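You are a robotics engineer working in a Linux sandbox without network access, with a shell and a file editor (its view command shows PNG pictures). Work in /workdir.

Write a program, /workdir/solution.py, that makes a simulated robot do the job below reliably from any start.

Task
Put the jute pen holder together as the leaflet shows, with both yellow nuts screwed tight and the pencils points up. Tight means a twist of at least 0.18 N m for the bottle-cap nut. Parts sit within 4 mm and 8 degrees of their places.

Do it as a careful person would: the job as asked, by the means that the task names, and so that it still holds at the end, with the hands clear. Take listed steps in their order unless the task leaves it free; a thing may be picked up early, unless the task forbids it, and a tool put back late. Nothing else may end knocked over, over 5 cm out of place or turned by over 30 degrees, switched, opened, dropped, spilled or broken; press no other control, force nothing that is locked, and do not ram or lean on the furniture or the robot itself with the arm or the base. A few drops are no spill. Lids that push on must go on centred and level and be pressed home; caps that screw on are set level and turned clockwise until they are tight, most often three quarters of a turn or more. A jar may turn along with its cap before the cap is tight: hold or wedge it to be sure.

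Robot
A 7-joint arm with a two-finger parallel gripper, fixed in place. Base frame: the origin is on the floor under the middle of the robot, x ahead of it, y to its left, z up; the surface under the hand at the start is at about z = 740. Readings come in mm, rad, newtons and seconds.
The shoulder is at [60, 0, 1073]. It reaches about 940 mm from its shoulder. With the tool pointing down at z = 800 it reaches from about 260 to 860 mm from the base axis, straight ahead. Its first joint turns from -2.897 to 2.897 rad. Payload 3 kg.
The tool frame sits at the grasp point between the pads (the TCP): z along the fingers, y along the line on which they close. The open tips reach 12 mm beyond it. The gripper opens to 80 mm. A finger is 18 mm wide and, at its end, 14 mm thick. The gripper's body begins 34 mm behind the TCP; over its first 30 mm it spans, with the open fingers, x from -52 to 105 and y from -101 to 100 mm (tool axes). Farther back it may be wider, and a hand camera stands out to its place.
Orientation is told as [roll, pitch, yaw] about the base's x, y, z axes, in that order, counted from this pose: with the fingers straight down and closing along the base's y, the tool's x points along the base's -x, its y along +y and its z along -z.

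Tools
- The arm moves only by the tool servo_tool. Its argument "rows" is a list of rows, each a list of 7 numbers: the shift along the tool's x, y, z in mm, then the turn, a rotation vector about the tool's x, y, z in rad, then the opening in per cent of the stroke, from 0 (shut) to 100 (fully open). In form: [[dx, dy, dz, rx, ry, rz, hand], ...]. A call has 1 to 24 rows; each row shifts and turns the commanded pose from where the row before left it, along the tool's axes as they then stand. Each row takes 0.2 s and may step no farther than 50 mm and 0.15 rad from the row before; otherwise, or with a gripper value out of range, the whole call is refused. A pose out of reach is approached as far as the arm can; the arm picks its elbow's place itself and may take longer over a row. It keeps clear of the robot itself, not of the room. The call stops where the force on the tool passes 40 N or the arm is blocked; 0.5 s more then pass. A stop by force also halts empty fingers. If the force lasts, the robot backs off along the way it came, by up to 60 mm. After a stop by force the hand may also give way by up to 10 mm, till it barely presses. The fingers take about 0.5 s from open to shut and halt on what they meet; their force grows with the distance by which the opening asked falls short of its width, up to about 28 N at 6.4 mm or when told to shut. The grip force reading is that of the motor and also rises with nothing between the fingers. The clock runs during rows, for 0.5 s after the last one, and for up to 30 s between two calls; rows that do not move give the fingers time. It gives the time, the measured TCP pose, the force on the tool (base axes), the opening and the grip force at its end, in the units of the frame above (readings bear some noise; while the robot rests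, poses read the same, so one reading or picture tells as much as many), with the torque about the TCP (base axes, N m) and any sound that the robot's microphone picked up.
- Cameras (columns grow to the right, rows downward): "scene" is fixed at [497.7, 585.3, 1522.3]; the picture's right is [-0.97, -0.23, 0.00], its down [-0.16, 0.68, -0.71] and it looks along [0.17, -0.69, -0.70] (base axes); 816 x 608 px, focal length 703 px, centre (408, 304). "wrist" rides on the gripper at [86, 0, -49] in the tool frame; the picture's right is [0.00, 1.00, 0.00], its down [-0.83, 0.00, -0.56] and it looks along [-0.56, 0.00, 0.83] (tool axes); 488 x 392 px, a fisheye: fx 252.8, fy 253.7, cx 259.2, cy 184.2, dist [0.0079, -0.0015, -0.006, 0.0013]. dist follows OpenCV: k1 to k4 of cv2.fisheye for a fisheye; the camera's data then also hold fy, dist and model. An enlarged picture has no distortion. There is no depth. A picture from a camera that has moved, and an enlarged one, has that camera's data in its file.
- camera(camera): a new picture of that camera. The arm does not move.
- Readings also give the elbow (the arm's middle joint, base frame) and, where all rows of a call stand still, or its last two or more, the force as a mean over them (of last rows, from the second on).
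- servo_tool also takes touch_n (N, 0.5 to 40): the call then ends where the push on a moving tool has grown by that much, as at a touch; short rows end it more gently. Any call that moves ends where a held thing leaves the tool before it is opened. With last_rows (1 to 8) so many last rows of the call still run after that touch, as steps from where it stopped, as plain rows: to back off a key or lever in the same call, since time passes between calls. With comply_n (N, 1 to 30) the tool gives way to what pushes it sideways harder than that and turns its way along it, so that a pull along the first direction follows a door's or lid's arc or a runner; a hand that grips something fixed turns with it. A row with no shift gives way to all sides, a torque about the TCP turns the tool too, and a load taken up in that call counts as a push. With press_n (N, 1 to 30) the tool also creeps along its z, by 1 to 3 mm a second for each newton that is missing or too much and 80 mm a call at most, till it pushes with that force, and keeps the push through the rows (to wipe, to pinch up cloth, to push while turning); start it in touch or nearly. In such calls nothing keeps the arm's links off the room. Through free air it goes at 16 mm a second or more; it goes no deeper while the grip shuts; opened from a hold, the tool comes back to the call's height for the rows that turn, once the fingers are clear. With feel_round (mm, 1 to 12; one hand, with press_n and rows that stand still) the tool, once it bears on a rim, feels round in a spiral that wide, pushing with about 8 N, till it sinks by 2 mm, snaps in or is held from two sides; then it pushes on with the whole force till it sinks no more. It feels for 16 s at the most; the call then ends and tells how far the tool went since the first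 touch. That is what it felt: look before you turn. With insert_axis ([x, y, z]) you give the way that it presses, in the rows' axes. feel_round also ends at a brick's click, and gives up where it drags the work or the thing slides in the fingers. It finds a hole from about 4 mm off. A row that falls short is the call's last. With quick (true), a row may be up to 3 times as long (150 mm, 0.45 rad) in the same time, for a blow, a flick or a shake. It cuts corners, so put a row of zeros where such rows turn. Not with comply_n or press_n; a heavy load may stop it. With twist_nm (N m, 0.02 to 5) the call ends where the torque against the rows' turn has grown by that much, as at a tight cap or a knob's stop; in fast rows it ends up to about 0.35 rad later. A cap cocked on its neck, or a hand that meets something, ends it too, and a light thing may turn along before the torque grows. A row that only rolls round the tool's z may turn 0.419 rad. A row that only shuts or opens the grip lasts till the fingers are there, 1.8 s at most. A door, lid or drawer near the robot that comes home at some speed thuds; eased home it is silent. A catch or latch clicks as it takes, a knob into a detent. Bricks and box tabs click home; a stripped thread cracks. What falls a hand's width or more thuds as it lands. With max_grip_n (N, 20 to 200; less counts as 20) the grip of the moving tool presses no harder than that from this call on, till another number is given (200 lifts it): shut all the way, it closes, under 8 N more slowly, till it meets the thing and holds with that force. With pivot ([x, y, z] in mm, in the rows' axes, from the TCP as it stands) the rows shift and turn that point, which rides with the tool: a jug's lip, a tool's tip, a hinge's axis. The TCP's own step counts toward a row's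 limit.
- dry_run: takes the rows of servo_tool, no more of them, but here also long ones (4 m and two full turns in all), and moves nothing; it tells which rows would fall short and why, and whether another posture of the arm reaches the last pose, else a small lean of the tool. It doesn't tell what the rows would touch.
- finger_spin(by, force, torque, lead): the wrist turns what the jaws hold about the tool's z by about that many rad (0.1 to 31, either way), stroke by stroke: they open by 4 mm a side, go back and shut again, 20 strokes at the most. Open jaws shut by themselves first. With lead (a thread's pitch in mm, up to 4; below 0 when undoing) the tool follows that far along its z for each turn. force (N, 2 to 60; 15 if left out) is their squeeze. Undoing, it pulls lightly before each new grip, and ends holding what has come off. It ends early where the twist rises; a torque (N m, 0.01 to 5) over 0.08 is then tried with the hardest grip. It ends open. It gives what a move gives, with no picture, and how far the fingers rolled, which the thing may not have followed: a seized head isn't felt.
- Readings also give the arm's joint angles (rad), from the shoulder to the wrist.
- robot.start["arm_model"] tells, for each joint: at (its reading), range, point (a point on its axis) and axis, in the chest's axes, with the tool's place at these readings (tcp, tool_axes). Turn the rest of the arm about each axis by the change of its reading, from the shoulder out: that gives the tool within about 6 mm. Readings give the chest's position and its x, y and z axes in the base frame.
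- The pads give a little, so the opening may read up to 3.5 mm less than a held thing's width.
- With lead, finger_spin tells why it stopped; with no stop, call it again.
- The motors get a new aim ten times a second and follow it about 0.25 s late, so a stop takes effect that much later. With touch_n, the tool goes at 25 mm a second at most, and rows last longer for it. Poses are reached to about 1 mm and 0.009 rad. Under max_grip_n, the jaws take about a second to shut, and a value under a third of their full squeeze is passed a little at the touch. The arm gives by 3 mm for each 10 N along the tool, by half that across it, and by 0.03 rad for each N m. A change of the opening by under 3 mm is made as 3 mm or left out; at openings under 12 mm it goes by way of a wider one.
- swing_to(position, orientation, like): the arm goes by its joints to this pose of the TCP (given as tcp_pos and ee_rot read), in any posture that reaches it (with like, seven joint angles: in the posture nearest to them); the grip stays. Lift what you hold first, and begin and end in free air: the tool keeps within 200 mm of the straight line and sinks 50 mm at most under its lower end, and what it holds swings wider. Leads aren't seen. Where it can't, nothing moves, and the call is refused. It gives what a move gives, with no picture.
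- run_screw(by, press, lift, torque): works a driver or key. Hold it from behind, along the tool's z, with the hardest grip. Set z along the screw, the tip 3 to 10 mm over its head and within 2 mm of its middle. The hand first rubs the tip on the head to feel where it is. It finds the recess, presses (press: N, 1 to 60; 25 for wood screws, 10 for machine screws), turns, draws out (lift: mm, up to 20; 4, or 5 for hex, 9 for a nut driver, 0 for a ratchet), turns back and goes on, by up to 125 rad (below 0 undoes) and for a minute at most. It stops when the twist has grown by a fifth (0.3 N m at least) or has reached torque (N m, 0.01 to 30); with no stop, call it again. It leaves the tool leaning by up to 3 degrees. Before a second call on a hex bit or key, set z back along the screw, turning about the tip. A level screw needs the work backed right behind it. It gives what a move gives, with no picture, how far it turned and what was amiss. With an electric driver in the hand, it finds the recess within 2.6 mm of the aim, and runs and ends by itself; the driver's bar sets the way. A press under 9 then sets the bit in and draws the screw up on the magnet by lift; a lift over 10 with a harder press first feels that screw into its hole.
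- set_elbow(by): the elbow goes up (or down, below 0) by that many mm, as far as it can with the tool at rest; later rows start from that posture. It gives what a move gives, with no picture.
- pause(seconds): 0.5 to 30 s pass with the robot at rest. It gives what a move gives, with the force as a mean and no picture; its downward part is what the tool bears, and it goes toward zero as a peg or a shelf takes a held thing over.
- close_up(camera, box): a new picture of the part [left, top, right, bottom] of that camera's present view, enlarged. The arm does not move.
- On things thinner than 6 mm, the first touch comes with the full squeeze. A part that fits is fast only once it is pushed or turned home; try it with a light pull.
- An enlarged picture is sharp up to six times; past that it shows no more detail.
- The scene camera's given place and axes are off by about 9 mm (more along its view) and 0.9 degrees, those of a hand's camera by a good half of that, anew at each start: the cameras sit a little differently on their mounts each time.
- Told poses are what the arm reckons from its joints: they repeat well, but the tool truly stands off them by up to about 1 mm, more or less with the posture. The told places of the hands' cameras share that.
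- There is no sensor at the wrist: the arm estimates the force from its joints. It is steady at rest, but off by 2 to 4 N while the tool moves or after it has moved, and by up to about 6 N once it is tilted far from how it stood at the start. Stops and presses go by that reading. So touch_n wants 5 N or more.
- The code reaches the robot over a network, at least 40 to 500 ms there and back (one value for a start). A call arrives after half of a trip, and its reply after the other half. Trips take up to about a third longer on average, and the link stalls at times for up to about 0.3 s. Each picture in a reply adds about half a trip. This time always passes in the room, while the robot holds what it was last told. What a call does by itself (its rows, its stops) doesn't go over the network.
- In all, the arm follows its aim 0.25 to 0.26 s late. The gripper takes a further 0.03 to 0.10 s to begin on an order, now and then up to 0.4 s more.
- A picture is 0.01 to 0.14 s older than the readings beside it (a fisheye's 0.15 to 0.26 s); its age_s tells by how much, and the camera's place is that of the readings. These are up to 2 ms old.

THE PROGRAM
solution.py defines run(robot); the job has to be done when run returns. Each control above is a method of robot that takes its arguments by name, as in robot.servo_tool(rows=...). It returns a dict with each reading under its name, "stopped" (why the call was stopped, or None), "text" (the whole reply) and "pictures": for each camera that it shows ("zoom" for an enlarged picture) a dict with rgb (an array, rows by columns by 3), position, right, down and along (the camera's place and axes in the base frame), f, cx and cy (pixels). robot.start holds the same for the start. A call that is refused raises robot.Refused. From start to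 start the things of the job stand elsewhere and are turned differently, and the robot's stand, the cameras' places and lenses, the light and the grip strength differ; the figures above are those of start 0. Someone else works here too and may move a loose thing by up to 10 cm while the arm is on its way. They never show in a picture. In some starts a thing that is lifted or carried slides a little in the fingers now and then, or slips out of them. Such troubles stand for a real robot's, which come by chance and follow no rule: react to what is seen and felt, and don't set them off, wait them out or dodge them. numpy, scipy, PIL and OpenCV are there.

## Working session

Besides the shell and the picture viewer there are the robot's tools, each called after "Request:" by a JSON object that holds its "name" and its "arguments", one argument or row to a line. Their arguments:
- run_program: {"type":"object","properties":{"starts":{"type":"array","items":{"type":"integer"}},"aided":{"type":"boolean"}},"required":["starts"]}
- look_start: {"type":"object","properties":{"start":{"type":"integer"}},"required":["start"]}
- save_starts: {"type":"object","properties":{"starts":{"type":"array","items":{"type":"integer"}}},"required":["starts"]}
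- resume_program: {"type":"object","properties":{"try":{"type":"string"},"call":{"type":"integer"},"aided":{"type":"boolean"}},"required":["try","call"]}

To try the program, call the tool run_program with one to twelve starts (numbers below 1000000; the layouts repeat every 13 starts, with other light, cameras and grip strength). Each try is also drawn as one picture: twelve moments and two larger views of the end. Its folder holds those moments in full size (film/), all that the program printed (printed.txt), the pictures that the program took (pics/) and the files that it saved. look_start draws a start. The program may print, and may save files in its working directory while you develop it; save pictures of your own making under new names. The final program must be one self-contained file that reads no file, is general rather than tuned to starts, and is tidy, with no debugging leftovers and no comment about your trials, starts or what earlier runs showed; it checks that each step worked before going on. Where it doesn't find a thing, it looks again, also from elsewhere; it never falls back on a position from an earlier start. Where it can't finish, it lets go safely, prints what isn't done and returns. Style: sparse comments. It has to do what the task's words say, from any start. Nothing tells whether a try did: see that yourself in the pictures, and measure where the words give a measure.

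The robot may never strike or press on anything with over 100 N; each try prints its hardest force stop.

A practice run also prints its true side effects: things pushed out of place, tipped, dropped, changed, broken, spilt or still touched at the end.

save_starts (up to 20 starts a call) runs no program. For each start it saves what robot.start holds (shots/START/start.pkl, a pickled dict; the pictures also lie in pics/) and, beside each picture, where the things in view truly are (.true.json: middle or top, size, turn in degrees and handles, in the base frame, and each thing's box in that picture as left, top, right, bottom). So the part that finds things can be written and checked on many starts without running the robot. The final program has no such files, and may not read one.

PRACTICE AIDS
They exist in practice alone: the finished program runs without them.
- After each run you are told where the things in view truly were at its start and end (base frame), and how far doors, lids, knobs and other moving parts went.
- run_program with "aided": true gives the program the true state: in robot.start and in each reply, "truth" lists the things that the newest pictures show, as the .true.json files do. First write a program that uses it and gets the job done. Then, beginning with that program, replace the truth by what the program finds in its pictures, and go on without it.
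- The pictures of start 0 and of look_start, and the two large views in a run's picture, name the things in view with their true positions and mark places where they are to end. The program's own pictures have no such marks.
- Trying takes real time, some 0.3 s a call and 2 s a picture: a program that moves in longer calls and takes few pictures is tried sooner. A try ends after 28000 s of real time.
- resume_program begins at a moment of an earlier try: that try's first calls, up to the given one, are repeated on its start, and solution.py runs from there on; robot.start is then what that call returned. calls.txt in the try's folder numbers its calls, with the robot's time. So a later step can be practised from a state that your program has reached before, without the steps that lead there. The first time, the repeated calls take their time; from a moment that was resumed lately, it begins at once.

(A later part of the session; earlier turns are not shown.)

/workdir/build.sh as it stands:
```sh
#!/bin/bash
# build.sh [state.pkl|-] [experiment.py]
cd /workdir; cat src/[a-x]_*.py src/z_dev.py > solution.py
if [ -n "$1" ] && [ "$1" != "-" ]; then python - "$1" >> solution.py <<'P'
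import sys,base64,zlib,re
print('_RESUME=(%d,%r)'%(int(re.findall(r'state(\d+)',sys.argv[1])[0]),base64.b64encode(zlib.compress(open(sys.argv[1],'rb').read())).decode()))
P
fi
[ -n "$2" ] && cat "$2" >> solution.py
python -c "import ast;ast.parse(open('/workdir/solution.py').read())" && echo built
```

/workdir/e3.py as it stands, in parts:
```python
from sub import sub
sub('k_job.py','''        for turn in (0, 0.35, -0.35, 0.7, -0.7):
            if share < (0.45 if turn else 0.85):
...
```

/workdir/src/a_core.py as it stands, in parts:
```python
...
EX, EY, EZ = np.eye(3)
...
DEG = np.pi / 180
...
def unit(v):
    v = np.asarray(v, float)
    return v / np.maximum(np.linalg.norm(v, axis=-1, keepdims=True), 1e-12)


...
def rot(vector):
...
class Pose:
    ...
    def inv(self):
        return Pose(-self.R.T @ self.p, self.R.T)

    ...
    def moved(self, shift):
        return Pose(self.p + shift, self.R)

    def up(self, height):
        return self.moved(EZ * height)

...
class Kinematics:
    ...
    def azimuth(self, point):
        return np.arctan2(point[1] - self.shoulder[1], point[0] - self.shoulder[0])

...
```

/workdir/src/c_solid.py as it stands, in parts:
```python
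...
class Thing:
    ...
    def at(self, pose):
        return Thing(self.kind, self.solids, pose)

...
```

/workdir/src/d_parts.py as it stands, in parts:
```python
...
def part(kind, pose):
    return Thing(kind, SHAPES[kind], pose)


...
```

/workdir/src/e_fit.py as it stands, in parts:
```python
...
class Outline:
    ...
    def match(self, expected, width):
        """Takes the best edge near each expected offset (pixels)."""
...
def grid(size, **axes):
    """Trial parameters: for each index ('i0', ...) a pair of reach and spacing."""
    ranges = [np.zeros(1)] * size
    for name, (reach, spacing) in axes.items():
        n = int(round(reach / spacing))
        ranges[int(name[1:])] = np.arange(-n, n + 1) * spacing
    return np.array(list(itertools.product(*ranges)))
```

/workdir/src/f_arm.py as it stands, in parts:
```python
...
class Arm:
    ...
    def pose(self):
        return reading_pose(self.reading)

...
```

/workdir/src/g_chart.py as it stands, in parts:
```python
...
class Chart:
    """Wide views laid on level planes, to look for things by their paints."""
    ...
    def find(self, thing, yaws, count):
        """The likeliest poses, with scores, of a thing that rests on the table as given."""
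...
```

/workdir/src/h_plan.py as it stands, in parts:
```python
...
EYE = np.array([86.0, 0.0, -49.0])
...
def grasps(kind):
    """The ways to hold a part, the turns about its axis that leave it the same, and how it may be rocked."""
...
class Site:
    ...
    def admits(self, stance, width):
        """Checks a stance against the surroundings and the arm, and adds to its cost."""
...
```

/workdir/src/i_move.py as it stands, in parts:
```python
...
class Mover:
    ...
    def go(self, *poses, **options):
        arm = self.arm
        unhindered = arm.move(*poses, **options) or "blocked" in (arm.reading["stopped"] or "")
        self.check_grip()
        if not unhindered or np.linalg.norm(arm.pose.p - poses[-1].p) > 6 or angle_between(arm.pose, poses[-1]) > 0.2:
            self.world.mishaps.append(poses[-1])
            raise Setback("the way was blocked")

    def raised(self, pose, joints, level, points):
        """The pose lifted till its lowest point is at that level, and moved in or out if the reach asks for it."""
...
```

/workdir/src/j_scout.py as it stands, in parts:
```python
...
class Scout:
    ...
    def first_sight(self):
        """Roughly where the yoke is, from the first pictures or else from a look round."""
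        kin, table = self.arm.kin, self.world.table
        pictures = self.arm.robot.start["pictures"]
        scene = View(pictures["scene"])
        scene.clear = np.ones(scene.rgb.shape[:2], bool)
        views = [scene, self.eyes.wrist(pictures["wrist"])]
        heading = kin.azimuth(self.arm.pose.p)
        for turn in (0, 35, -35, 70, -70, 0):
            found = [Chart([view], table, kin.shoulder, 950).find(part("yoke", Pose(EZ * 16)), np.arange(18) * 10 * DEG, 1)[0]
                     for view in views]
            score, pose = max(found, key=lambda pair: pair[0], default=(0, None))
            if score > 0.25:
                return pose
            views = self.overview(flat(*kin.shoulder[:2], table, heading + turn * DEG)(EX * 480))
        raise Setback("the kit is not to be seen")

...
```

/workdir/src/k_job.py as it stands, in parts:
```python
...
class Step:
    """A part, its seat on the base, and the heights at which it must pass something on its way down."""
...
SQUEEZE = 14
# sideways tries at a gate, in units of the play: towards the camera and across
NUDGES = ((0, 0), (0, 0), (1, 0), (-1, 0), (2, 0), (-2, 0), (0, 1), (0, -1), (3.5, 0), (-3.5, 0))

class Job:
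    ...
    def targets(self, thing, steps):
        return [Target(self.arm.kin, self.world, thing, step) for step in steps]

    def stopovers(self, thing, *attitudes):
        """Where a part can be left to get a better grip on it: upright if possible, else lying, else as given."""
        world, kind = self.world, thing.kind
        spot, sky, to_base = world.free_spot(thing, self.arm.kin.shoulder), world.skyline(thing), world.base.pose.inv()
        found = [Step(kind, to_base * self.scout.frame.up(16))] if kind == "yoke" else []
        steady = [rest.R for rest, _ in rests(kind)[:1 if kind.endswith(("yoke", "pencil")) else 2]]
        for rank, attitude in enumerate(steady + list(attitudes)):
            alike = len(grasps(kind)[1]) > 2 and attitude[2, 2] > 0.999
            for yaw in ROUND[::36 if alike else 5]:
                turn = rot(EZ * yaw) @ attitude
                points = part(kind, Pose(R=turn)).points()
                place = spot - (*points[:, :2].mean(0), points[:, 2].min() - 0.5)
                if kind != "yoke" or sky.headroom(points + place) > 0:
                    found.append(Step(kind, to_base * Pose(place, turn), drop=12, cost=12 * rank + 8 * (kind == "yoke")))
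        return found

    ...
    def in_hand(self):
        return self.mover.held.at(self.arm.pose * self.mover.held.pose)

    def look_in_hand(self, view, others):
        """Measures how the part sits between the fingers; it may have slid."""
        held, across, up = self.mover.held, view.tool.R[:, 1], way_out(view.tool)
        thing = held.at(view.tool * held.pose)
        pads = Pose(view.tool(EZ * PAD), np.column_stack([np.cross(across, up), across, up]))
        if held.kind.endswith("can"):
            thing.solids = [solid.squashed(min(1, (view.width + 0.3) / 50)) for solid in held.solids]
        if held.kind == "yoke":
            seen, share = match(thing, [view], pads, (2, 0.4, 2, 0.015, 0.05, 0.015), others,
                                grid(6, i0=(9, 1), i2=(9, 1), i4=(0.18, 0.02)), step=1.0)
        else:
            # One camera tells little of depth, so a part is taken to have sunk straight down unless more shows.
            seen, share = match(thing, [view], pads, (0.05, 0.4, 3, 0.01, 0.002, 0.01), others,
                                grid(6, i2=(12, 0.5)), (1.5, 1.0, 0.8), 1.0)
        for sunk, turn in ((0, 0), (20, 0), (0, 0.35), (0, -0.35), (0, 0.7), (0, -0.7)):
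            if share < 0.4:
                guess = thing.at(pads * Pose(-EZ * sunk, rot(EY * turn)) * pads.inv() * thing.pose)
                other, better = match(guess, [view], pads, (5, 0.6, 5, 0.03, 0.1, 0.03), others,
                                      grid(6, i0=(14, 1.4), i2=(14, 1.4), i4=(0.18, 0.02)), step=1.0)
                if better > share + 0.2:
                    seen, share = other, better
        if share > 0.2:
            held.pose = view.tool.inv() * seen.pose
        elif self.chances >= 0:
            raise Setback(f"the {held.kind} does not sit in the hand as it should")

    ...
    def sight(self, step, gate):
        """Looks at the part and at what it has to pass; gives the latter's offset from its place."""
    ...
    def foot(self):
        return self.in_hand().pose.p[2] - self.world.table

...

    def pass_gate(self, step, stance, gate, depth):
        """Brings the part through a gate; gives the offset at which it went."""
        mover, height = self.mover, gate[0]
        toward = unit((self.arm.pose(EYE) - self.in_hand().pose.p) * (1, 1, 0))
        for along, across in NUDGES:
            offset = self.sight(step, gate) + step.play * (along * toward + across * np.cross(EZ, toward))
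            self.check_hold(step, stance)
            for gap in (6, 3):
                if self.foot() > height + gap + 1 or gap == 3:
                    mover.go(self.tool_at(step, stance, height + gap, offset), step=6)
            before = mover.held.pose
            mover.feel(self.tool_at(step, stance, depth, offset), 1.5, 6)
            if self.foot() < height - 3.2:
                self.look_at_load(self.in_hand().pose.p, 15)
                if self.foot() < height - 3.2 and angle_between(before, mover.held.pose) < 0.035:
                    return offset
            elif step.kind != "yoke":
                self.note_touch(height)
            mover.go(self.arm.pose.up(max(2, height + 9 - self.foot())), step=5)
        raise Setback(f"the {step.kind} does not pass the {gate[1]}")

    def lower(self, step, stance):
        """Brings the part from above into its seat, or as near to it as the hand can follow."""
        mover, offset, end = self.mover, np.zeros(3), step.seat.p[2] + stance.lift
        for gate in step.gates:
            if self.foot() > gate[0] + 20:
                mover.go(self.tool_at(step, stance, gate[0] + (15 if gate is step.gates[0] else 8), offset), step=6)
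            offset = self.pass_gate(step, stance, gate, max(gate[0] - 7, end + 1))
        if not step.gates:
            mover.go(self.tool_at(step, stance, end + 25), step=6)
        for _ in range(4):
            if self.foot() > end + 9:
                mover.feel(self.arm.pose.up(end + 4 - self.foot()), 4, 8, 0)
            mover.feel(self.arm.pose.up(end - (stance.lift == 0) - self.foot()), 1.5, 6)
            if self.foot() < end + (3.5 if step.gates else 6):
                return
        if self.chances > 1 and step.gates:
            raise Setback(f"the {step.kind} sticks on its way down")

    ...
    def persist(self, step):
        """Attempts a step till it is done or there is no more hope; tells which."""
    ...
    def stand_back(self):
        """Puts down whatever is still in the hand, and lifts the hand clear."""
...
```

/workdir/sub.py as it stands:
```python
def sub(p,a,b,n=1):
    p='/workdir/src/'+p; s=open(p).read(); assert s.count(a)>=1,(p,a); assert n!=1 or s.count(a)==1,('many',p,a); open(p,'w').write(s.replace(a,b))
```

```bash
cd /workdir && cp -r src src_bak8 && python - <<'E'
from sub import sub
sub('k_job.py','''        for sunk, turn in ((0, 0), (20, 0), (0, 0.35), (0, -0.35), (0, 0.7), (0, -0.7)):
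            if share < 0.4:
                guess = thing.at(pads * Pose(-EZ * sunk, rot(EY * turn)) * pads.inv() * thing.pose)
                other, better = match(guess, [view], pads, (5, 0.6, 5, 0.03, 0.1, 0.03), others,
                                      grid(6, i0=(14, 1.4), i2=(14, 1.4), i4=(0.18, 0.02)), step=1.0)
                if better > share + 0.2:
                    seen, share = other, better
''','''
        def after_slide(sunk, turn):
            guess = thing.at(pads * Pose(-EZ * sunk, rot(EY * turn)) * pads.inv() * thing.pose)
            return match(guess, [view], pads, (5, 0.6, 5, 0.03, 0.1, 0.03), others,
                         grid(6, i0=(14, 1.4), i2=(14, 1.4), i4=(0.18, 0.02)), step=1.0)

        for least, slides in ((0.4, [(0, 0), (20, 0)]), (0.3, [(0, turn) for turn in (0.35, -0.35, 0.7, -0.7)])):
            if share < least:
                other, better = max(itertools.starmap(after_slide, slides), key=lambda pair: pair[1])
                if better > share + 0.2:
                    seen, share = other, better
''')
E
grep -n -A40 "STEP fit the reel" runs/026_start79/log.txt | grep -v "truth err" | sed -n 1,130p | cut -c1-190 | grep -n "" | sed -n 20,130p
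```

```text
20:128-[ 139  206.8]       move STOP err [ 0.    0.   18.87] mrad [0. 0. 0.] F [1.1, -2.7, 2.2] touch
21:129-[ 140  207.9]       move STOP err [ 0.1   0.   13.87] mrad [0. 0. 0.] F [1.8, -1.2, 2.7] touch
22:130-[ 141  209.2]       move STOP err [ 0.    0.   18.87] mrad [0. 0. 0.] F [2.7, -1.7, 2.8] touch
23:131-[ 142  210.3]       move STOP err [ 0.1   0.   13.87] mrad [0. 0. 0.] F [1.8, -0.5, 3.3] touch
24:132-[ 143  211.6]       move STOP err [ 0.    0.   18.87] mrad [0. 0. 0.] F [1.6, 0.8, 3.2] touch
25:133-[ 143  211.6] !!! SETBACK the reel sticks on its way down
26:134-[ 143  211.6]       at [ 385.1 -566.7  798.7] q [-1.01  0.77 -0.04  1.62 -0.02  0.92 -0.26]
27:135-[ 144  216.8]       move ok err [ 0.04  0.34 -1.41] mrad [0. 0. 0.] F [0.6, -0.6, 1.3] touch
28:136:[ 144  216.8] === STEP fit the reel [-105.   16.   18.]
29:137-[ 144  216.8] STATE reel
30:138-[ 144  216.8]   put seat [-105.   16.   18.] c2.1 hd 140 op 34 rm 8.4 lift 0
31:139-[ 146  218.2]     fit reel           sh 0.07 d [ 0.   -0.01 -0.02] deg [0. 0. 0.] 0.1s
32:140-[ 146  218.2]     fit reel           sh 0.43 d [-6.4  -0.07 -7.32] deg [ 0.1 -3.9  0. ] 0.1s
33:142-[ 146  218.2]     fit base           sh 0.78 d [ 0.01 -0.45  0.1 ] deg [-0.  0. -0.] 0.2s
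34:144-[ 148  220.6]     fit reel           sh 0.44 d [-0.   -0.04  0.  ] deg [-0.  0.  0.] 0.1s
35:146-[ 148  220.6]     fit base           sh 0.92 d [0.08 0.18 0.05] deg [-0.   0.   0.1] 0.1s
36:148-[ 148  220.6]   sight (66, 'base') foot 80.4 offset [0.08 0.18 0.  ]
37:149-[ 149  222.3]       move ok err [ 0.75 -1.08  4.05] mrad [2. 2. 0.] F [1.1, -1.7, 9.3] 
38:150-[ 150  223.7]       move ok err [ 2.75 -2.48  5.75] mrad [-13.  -7.  -1.] F [4.0, -4.2, 19.0] 
39:151-[ 150  223.7] !!! SETBACK the way was blocked
40:152-[ 150  223.7]       at [ 393.4 -573.9  844.4] q [-0.98  0.75 -0.06  1.52 -0.03  1.09 -0.25]
41:153-[ 151  225.5]       move ok err [-3.25  3.95 -9.75] mrad [12.  9. -1.] F [2.1, -1.3, 0.1] touch
42:154:[ 151  225.5] === STEP fit the reel [-105.   16.   18.]
43:155-[ 151  225.5] STATE reel
44:156-[ 151  225.5]   put seat [-105.   16.   18.] c2.3 hd 120 op 34 rm 6.8 lift 0
45:157-[ 156  229.9]     fit reel           sh 0.46 d [-0.    0.02 -4.18] deg [ 0.2  0.  -0. ] 0.1s
46:159-[ 156  229.9]     fit base           sh 0.78 d [-0.17 -0.05 -0.08] deg [-0. -0.  0.] 0.2s
47:161-[ 158  232.2]     fit reel           sh 0.40 d [-0.   -0.12 -0.06] deg [-0.  0.  0.] 0.1s
48:163-[ 158  232.2]     fit reel           sh 0.66 d [ 3.75 -0.09 -3.52] deg [-0.   7.4  0.1] 0.1s
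49:165-[ 158  232.2]     fit base           sh 0.90 d [ 0.21  0.33 -0.21] deg [-0.   0.   0.1] 0.1s
50:167-[ 158  232.2]   sight (66, 'base') foot 78.6 offset [ 0.21  0.33 -0.  ]
51:168-[ 158  232.2] !!! SETBACK the reel has slid in the fingers
52:169-[ 159  235.4]       move ok err [-0.18 -0.04 -0.04] mrad [0. 0. 0.] F [2.8, -1.2, 1.5] touch
53:170:[ 159  235.4] === STEP fit the reel [-105.   16.   18.]
54:171-[ 159  235.4] STATE reel
55:172-[ 160  235.4]     fit reel           sh 0.62 d [-0.    0.04 -0.14] deg [-0.  0. -0.] 0.1s
56:174-[ 160  235.4]   put seat [-189.47 -125.54    0.3 ] c0.0 hd 133 op 34 rm 12.0 lift 0
57:175-[ 162  238.3]     fit reel           sh 0.61 d [-0.   -0.   -0.08] deg [0. 0. 0.] 0.1s
58:177-[ 164  241.8]       move ok err [ 0.3   0.   -0.24] mrad [0. 0. 0.] F [2.8, -1.0, 2.2] touch
59:178-[ 165  243.0]       move STOP err [-0.2   0.1   4.76] mrad [0. 0. 0.] F [1.1, -2.6, 2.8] touch
60:179-[ 165  243.0]   lowered foot 4.1 F [1.1, -2.6, 2.8]
61:180-[ 166  244.0]       grip (34,) -> 34.3 0.0 F [1.4, -2.9, 1.8]
62:181:[ 168  246.5] === STEP fit the reel [-105.   16.   18.]
63:182-[ 168  246.5] STATE reel
64:183-[ 168  246.5]   plan c0.1+0.0 w26 at [ 0.  0. 20.] tilt -10 pick hd 134 roll -0 op 40 rm 12.0 slack 162
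65:184-[ 170  249.5]     fit reel           sh 0.88 d [-1.4   1.38 -0.2 ] deg [-0. -0. -0.] 0.1s
66:186-[ 172  254.0]       move ok err [ 0.18 -0.63  0.23] mrad [ 6. -1. -2.] F [2.0, -2.0, 1.6] touch
67:187-[ 173  255.2]       grip (12,) -> 26.1 34.1 F [2.2, -2.0, 1.6]
68:188-[ 175  257.9]   taken width 26.1
69:189-[ 175  257.9]   put seat [-105.   16.   18.] c2.4 hd -140 op 34 rm 8.5 lift 0
70:190-[ 180  264.2]     fit reel           sh 0.89 d [0.01 0.02 0.06] deg [-0.1 -0.  -0. ] 0.1s
71:192-[ 180  264.2]     fit base           sh 0.80 d [ 0.75  0.01 -0.38] deg [ 0.  -0.   0.1] 0.2s
72:194-[ 182  266.7]     fit reel           sh 0.85 d [ 0.01 -0.11  0.01] deg [-0.1 -0.   0. ] 0.1s
73:196-[ 182  266.7]     fit base           sh 0.93 d [-0.18  0.41 -0.32] deg [-0. -0. -0.] 0.1s
74:198-[ 182  266.7]   sight (66, 'base') foot 80.3 offset [-0.18  0.41 -0.  ]
75:199-[ 185  271.7]       move ok err [-0.12  0.1   0.57] mrad [ 3. -0. -5.] F [0.5, -1.2, 2.5] touch
76:200-[ 186  271.7]     fit reel           sh 0.84 d [ 0.    0.01 -0.02] deg [-0.1 -0.   0. ] 0.1s
77:202-[ 186  271.7]   passed foot 59.6
78:203-[ 187  274.5]       move ok err [-0.2   0.4   1.25] mrad [ 0. -0. -8.] F [0.0, -0.1, 4.8] touch
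79:204-[ 188  276.1]       move ok err [-0.2  -0.1   1.85] mrad [-1. -1. -9.] F [1.9, -2.5, 3.6] touch
80:205-[ 188  276.1]   lowered foot 18.9 F [1.9, -2.5, 3.6]
81:206-[ 189  277.1]       grip (34,) -> 34.0 0.1 F [0.6, -1.2, 4.8]
82:207-[ 192  279.8]     fit reel           sh 0.96 d [-0.28  0.96 -0.57] deg [-0.6  1.3 -0. ] 0.1s
83:209-[ 192  279.8]   traced True
84:210:[ 192  279.8] === STEP fit the reel [105.  16.  18.]
85:211-[ 192  279.8] STATE reel
86:212-[ 192  279.8]   plan c0.3+0.1 w26 at [ 0.  0. 20.] tilt 18 pick hd 113 roll -0 op 40 rm 12.0 slack 79
87:213-[ 197  289.2]     fit reel           sh 0.94 d [0.3  0.67 0.  ] deg [-0. -0. -0.] 0.0s
88:215-[ 199  293.7]       move ok err [-0.78  0.57 -0.07] mrad [-2. -4. -4.] F [2.1, -0.5, 2.8] touch
89:216-[ 200  294.9]       grip (12,) -> 27.1 34.1 F [2.1, -0.6, 2.8]
90:217-[ 202  297.6]   taken width 27.1
91:218-[ 202  297.6]   put seat [105.  16.  18.] c0.3 hd 170 op 34 rm 10.4 lift 0
92:219-[ 207  305.2]     fit reel           sh 0.79 d [-0.01 -0.03  0.38] deg [-0.2 -0.   0. ] 0.1s
93:221-[ 207  305.2]     fit base           sh 0.80 d [-0.6   0.16  0.16] deg [ 0. -0. -0.] 0.2s
94:223-[ 209  307.8]     fit reel           sh 0.83 d [-0.01 -0.03 -0.  ] deg [-0. -0.  0.] 0.1s
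95:225-[ 209  307.8]     fit base           sh 0.72 d [0.35 0.09 0.1 ] deg [ 0. -0. -0.] 0.5s
96:227-[ 209  307.8]   sight (66, 'base') foot 81.1 offset [0.35 0.09 0.  ]
97:228-[ 212  313.4]       move ok err [ 0.24 -0.42 -0.72] mrad [ 1. -3. -3.] F [2.7, 0.4, 3.3] touch
98:229-[ 213  313.4]     fit reel           sh 0.81 d [-0.01 -0.01 -0.01] deg [-0. -0.  0.] 0.1s
99:231-[ 213  313.4]   passed foot 58.3
100:232-[ 214  316.2]       move ok err [-0.4  -0.4   0.07] mrad [0. 0. 0.] F [1.3, -1.7, 3.0] touch
101:233-[ 215  317.8]       move STOP err [0.2  0.1  1.37] mrad [0. 0. 0.] F [0.2, -1.2, 3.4] touch
102:234-[ 215  317.8]   lowered foot 18.4 F [0.2, -1.2, 3.4]
103:235-[ 216  319.1]       grip (34,) -> 34.0 0.0 F [0.4, -1.6, 2.9]
104:236-[ 219  321.6]     fit reel           sh 0.91 d [ 0.37 -0.6   0.05] deg [0.2 0.8 0. ] 0.1s
105:238-[ 219  321.6]   traced True
106:239-[ 219  321.6] === STEP fit the yoke [ 0. 16. 52.]
107:240-[ 219  321.6] STATE yoke
108:241-[ 219  321.6]   plan c2.7+0.3 w32 at [79.  0.  4.] tilt 8 pick hd -179 roll -0 op 46 rm 4.6 slack 106
109:242-[ 224  327.4]     fit yoke           sh 0.85 d [0.39 1.31 0.27] deg [-0.  -0.   0.1] 0.2s
110:244-[ 226  331.4]       move ok err [-0.7  -0.28 -0.5 ] mrad [ 1.  0. -1.] F [1.1, 0.5, 3.7] touch
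111:245-[ 227  332.6]       grip (18,) -> 31.0 33.9 F [1.2, 0.3, 3.6]
112:246-[ 229  335.1]   taken width 31.0
113:247-[ 229  335.1]   put seat [ 0. 16. 52.] c0.3 hd 180 op 40 rm 10.5 lift 0
114:248-[ 234  340.2]     fit yoke           sh 0.71 d [ 0.85 -0.03  0.06] deg [-0.2 -0.2  0.3] 0.4s
115:250-[ 234  340.2]     fit base           sh 0.70 d [-0.05 -0.17  0.24] deg [-0. -0. -0.] 0.2s
```

```bash
cd /workdir && python - <<'E'
from sub import sub
sub('k_job.py','''    def pass_gate(self, step, stance, gate, depth):
        """Brings the part through a gate; gives the offset at which it went."""
        mover, height = self.mover, gate[0]
        toward = unit((self.arm.pose(EYE) - self.in_hand().pose.p) * (1, 1, 0))
        for along, across in NUDGES:
            offset = self.sight(step, gate) + step.play * (along * toward + across * np.cross(EZ, toward))
''','''    def nudges(self, step, reach):
        toward = unit((self.arm.pose(EYE) - self.in_hand().pose.p) * (1, 1, 0))
        return step.play * NUDGES[np.abs(NUDGES).max(1) <= reach] @ (toward, np.cross(EZ, toward))

    def pass_gate(self, step, stance, gate, depth):
        """Brings the part through a gate; gives the offset at which it went."""
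        mover, height = self.mover, gate[0]
        for nudge in self.nudges(step, 4):
            offset = self.sight(step, gate) + nudge
''')
sub('k_job.py','''        for _ in range(4):
            if self.foot() > end + 9:
''','''        line = self.arm.pose
        for nudge in self.nudges(step, 1):
            if nudge.any():
                mover.go(line.moved(nudge).up(self.arm.pose.p[2] + 3 - line.p[2]), step=3)
            if self.foot() > end + 9:
''')
sub('k_job.py','''# sideways tries at a gate, in units of the play: towards the camera and across
NUDGES = ((0, 0), (0, 0), (1, 0), (-1, 0), (2, 0), (-2, 0), (0, 1), (0, -1), (3.5, 0), (-3.5, 0))''','''# sideways tries for a part that meets something, in units of the play: towards the camera and across
NUDGES = np.array([(0, 0), (0, 0), (1, 0), (-1, 0), (2, 0), (-2, 0), (0, 1), (0, -1), (3.5, 0), (-3.5, 0)])''')
E
awk 'length>120{print FILENAME": "FNR": "$0}' src/[a-x]_*.py; cat x_base.py; cat x_drop.py; ls runs/026_start79/state* | head -8
```

```text
src/i_move.py: 61:                 ends = self.raised(self.arm.pose, self.arm.joints, level, points), self.raised(goal, joints, level, points)
src/j_scout.py: 118:             found = [Chart([view], table, kin.shoulder, 950).find(part("yoke", Pose(EZ * 16)), np.arange(18) * 10 * DEG, 1)[0]
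src/k_job.py: 75:                     found.append(Step(kind, to_base * Pose(place, turn), drop=12, cost=12 * rank + 8 * (kind == "yoke")))
src/k_job.py: 243:         if turn > 0.16 or ((shift > 3 or turn > 0.04) and not self.targets(self.in_hand(), [step])[0].admits(now, self.grasp.width)):
_LIM = [10, 2600]
_LIM=[12,3300]
_D={}
def _force(job):
    arm=job.arm; _D['stage']=None; o=arm.opening
    _log("FORCED drop", job.mover.held.kind, "from", round(job.foot()))
    arm.grip(min(80,arm.width+8)); arm.grip(o)
def _armed(self, r, *a, **k):
    if self.left[0].screw: return
    i=18-len(self.left); rng=_D['rng']
    if i>=_D['first'] and i not in _D['done'] and _D['n']<5:
        _D['done'].add(i)
        if rng.random()<_D['p'].get(self.left[0].kind.split()[-1],.6): _D['stage']=int(rng.choice([1,2,3,3,9,9])); _D['n']+=1
_hook(Job,'close_on',_armed)
def _cg(self):
    if self.held and _D.get('stage'):
        if _D['stage']==1: _force(_S['job'])
        elif _D['stage']<9: _D['stage']-=1
_hook(Mover,'check_grip',before=_cg)
def _sw(self,joints):
    if self.held and _D.get('stage'):
        q=self.arm.joints+(joints-self.arm.joints)*_D['rng'].uniform(.1,.6)
        self.arm.swing(self.kin.forward(q)[0],q); _force(_S['job']); self.check_grip()
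_hook(Mover,'swing',before=_sw)
def _experiment(job):
    rng=_D['rng']=np.random.default_rng(int(np.asarray(job.arm.robot.start['pictures']['scene']['rgb']).sum()))
    _D.update(first=int(rng.choice([0,0,0,2,2,4,5,7,9,13,13,15])),done=set(),n=0,p={'bangle':.3})
    job.assemble(); job.stand_back()
runs/026_start79/state0061.pkl
runs/026_start79/state0087.pkl
runs/026_start79/state0115.pkl
runs/026_start79/state0144.pkl
runs/026_start79/state0151.pkl
runs/026_start79/state0159.pkl
runs/026_start79/state0168.pkl
runs/026_start79/state0192.pkl
```

```bash
cd /workdir && python - <<'E'
from sub import sub
sub('i_move.py','''                ends = self.raised(self.arm.pose, self.arm.joints, level, points), self.raised(goal, joints, level, points)
''','''                ends = [self.raised(*end, level, points) for end in ((self.arm.pose, self.arm.joints), (goal, joints))]
''')
sub('j_scout.py','''        heading = kin.azimuth(self.arm.pose.p)
''','''        heading, yoke = kin.azimuth(self.arm.pose.p), part("yoke", Pose(EZ * 16))
''')
sub('j_scout.py','''            found = [Chart([view], table, kin.shoulder, 950).find(part("yoke", Pose(EZ * 16)), np.arange(18) * 10 * DEG, 1)[0]
                     for view in views]
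''','''            found = [Chart([v], table, kin.shoulder, 950).find(yoke, np.arange(18) * 10 * DEG, 1)[0] for v in views]
''')
sub('k_job.py','''                    found.append(Step(kind, to_base * Pose(place, turn), drop=12, cost=12 * rank + 8 * (kind == "yoke")))
''','''                    found.append(Step(kind, to_base * Pose(place, turn), drop=12, cost=cost))
''')
sub('k_job.py','''            alike = len(grasps(kind)[1]) > 2 and attitude[2, 2] > 0.999
''','''            alike, cost = len(grasps(kind)[1]) > 2 and attitude[2, 2] > 0.999, 12 * rank + 8 * (kind == "yoke")
''')
sub('k_job.py','''        if turn > 0.16 or ((shift > 3 or turn > 0.04) and not self.targets(self.in_hand(), [step])[0].admits(now, self.grasp.width)):
''','''        changed = shift > 3 or turn > 0.04
        if turn > 0.16 or (changed and not self.targets(self.in_hand(), [step])[0].admits(now, self.grasp.width)):
''')
E
cat > x_one.py <<'E'
_LIM=[6,2600]
def _experiment(job):
    print(job.persist(job.left[0])); job.stand_back()
E
./build.sh runs/026_start79/state0115.pkl x_one.py
```

```text
built
```

Request:
{"name": "resume_program", "arguments": {
  "try": "026_start79",
  "call": 115,
  "aided": true
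}}

```text
start 79: the program ran to its end; ended at 213 s after 27 calls; force stops 0; side effects: none; picture: runs/033_start79/film.png
truly, at the start (base frame, mm): marble pen holder base middle [281.0, -543.0, 773.0], turned 176.0 degrees; tall twine-wound can middle [551.0, -402.0, 798.0], turned 43.0 degrees; short twine-wound can middle [478.0, -555.0, 775.0], turned -91.0 degrees; white cotton reel middle [353.0, -367.0, 757.0], turned 56.0 degrees; white cotton reel middle [553.0, -591.0, 757.0], turned 168.0 degrees; plywood yoke middle [278.0, -686.0, 758.0], turned 178.0 degrees; red bangle middle [113.0, -444.0, 746.0], turned -2.0 degrees; green bangle middle [68.0, -548.0, 746.0], turned 11.0 degrees; green bangle middle [-15.0, -701.0, 746.0], turned -96.0 degrees; red bangle middle [129.0, -315.0, 746.0], turned 60.0 degrees; orange divider middle [485.0, -658.0, 772.0], turned 178.0 degrees; blue divider middle [483.0, -702.0, 772.0], turned 178.0 degrees; red colouring pencil middle [60.0, -653.0, 758.0], turned 88.0 degrees; yellow colouring pencil middle [59.0, -688.0, 758.0], turned -92.0 degrees; blue colouring pencil middle [62.0, -616.0, 758.0], turned -92.0 degrees; bottle-cap nut middle [264.0, -408.0, 747.0], turned 65.0 degrees
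truly, at the end (base frame, mm): marble pen holder base middle [281.0, -543.0, 773.0], turned 176.0 degrees; tall twine-wound can middle [313.0, -562.0, 816.0], turned 18.0 degrees; short twine-wound can middle [248.0, -558.0, 793.0], turned -111.0 degrees; white cotton reel middle [385.0, -566.0, 775.0], turned 61.0 degrees; white cotton reel middle [553.0, -591.0, 757.0], turned 168.0 degrees; plywood yoke middle [278.0, -686.0, 758.0], turned 178.0 degrees; red bangle middle [113.0, -444.0, 746.0], turned -2.0 degrees; green bangle middle [68.0, -548.0, 746.0], turned 11.0 degrees; green bangle middle [-15.0, -701.0, 746.0], turned -96.0 degrees; red bangle middle [129.0, -315.0, 746.0], turned 60.0 degrees; orange divider middle [485.0, -658.0, 772.0], turned 178.0 degrees; blue divider middle [483.0, -702.0, 772.0], turned 178.0 degrees; red colouring pencil middle [60.0, -653.0, 758.0], turned 88.0 degrees; yellow colouring pencil middle [59.0, -688.0, 758.0], turned -92.0 degrees; blue colouring pencil middle [62.0, -616.0, 758.0], turned -92.0 degrees; bottle-cap nut middle [264.0, -408.0, 747.0], turned 65.0 degrees
True
calls 142 clock 212.7 left 16 setbacks 0
```

```bash
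cd /workdir && tail -22 runs/033_start79/log.txt | cut -c1-170; ./build.sh - x_base.py
```

```text
[ 124  187.8]   put seat [-105.   16.   18.] c2.1 hd 140 op 34 rm 8.5 lift 0
[ 129  193.4]     fit reel           sh 0.81 d [-0.   -0.1  -0.06] deg [ 0.2  0.  -0. ] 0.1s
[ 129  193.4]         truth err [ 0.24 -0.07 -0.45] tilt 0 mine 0.1
[ 129  193.4]     fit base           sh 0.78 d [-0.05  0.    0.15] deg [-0. -0. -0.] 0.2s
[ 129  193.4]         truth err [ 0.05 -0.37 -0.04] tilt 0 mine 0.0
[ 131  195.9]     fit reel           sh 0.88 d [-0.01  0.05 -0.03] deg [-0.1  0.  -0. ] 0.1s
[ 131  195.9]         truth err [ 0.24 -0.46  0.11] tilt 0 mine 0.2
[ 131  195.9]     fit base           sh 0.98 d [ 0.29 -0.06  0.13] deg [-0. -0.  0.] 0.1s
[ 131  195.9]         truth err [ 0.33 -0.48 -0.06] tilt 0 mine 0.0
[ 131  195.9]   sight (66, 'base') foot 81.2 offset [ 0.29 -0.06  0.  ]
[ 134  201.0]       move ok err [-0.08 -0.36  0.41] mrad [-0. -4. -4.] F [2.3, 0.1, 2.2] touch
[ 135  201.0]     fit reel           sh 0.89 d [-0.01  0.02 -0.02] deg [-0.3  0.  -0. ] 0.1s
[ 135  201.0]         truth err [-0.09 -0.44  0.07] tilt 0 mine 0.3
[ 135  201.0]   passed foot 59.4
[ 136  203.8]       move ok err [ 0.4  -0.1   0.29] mrad [0. 0. 0.] F [0.8, -1.1, 2.1] touch
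[ 137  205.3]       move ok err [ 0.1  -0.2   0.99] mrad [ 1.  1. -0.] F [2.7, -0.8, 4.7] touch
[ 137  205.3]   lowered foot 18.0 F [2.7, -0.8, 4.7]
[ 138  206.5]       grip (34,) -> 34.0 0.0 F [3.3, -1.8, 2.9]
[ 141  209.0]     fit reel           sh 0.99 d [ 0.64 -1.07 -0.85] deg [ 0.8  1.2 -0. ] 0.1s
[ 141  209.0]         truth err [ 0.5  -0.89 -1.03] tilt 0 mine 1.4
[ 141  209.0]   traced True
[ 142  212.7]       move ok err [-0.4 -0.6 -0.7] mrad [0. 0. 0.] F [2.4, -0.8, 2.2] touch
built
```

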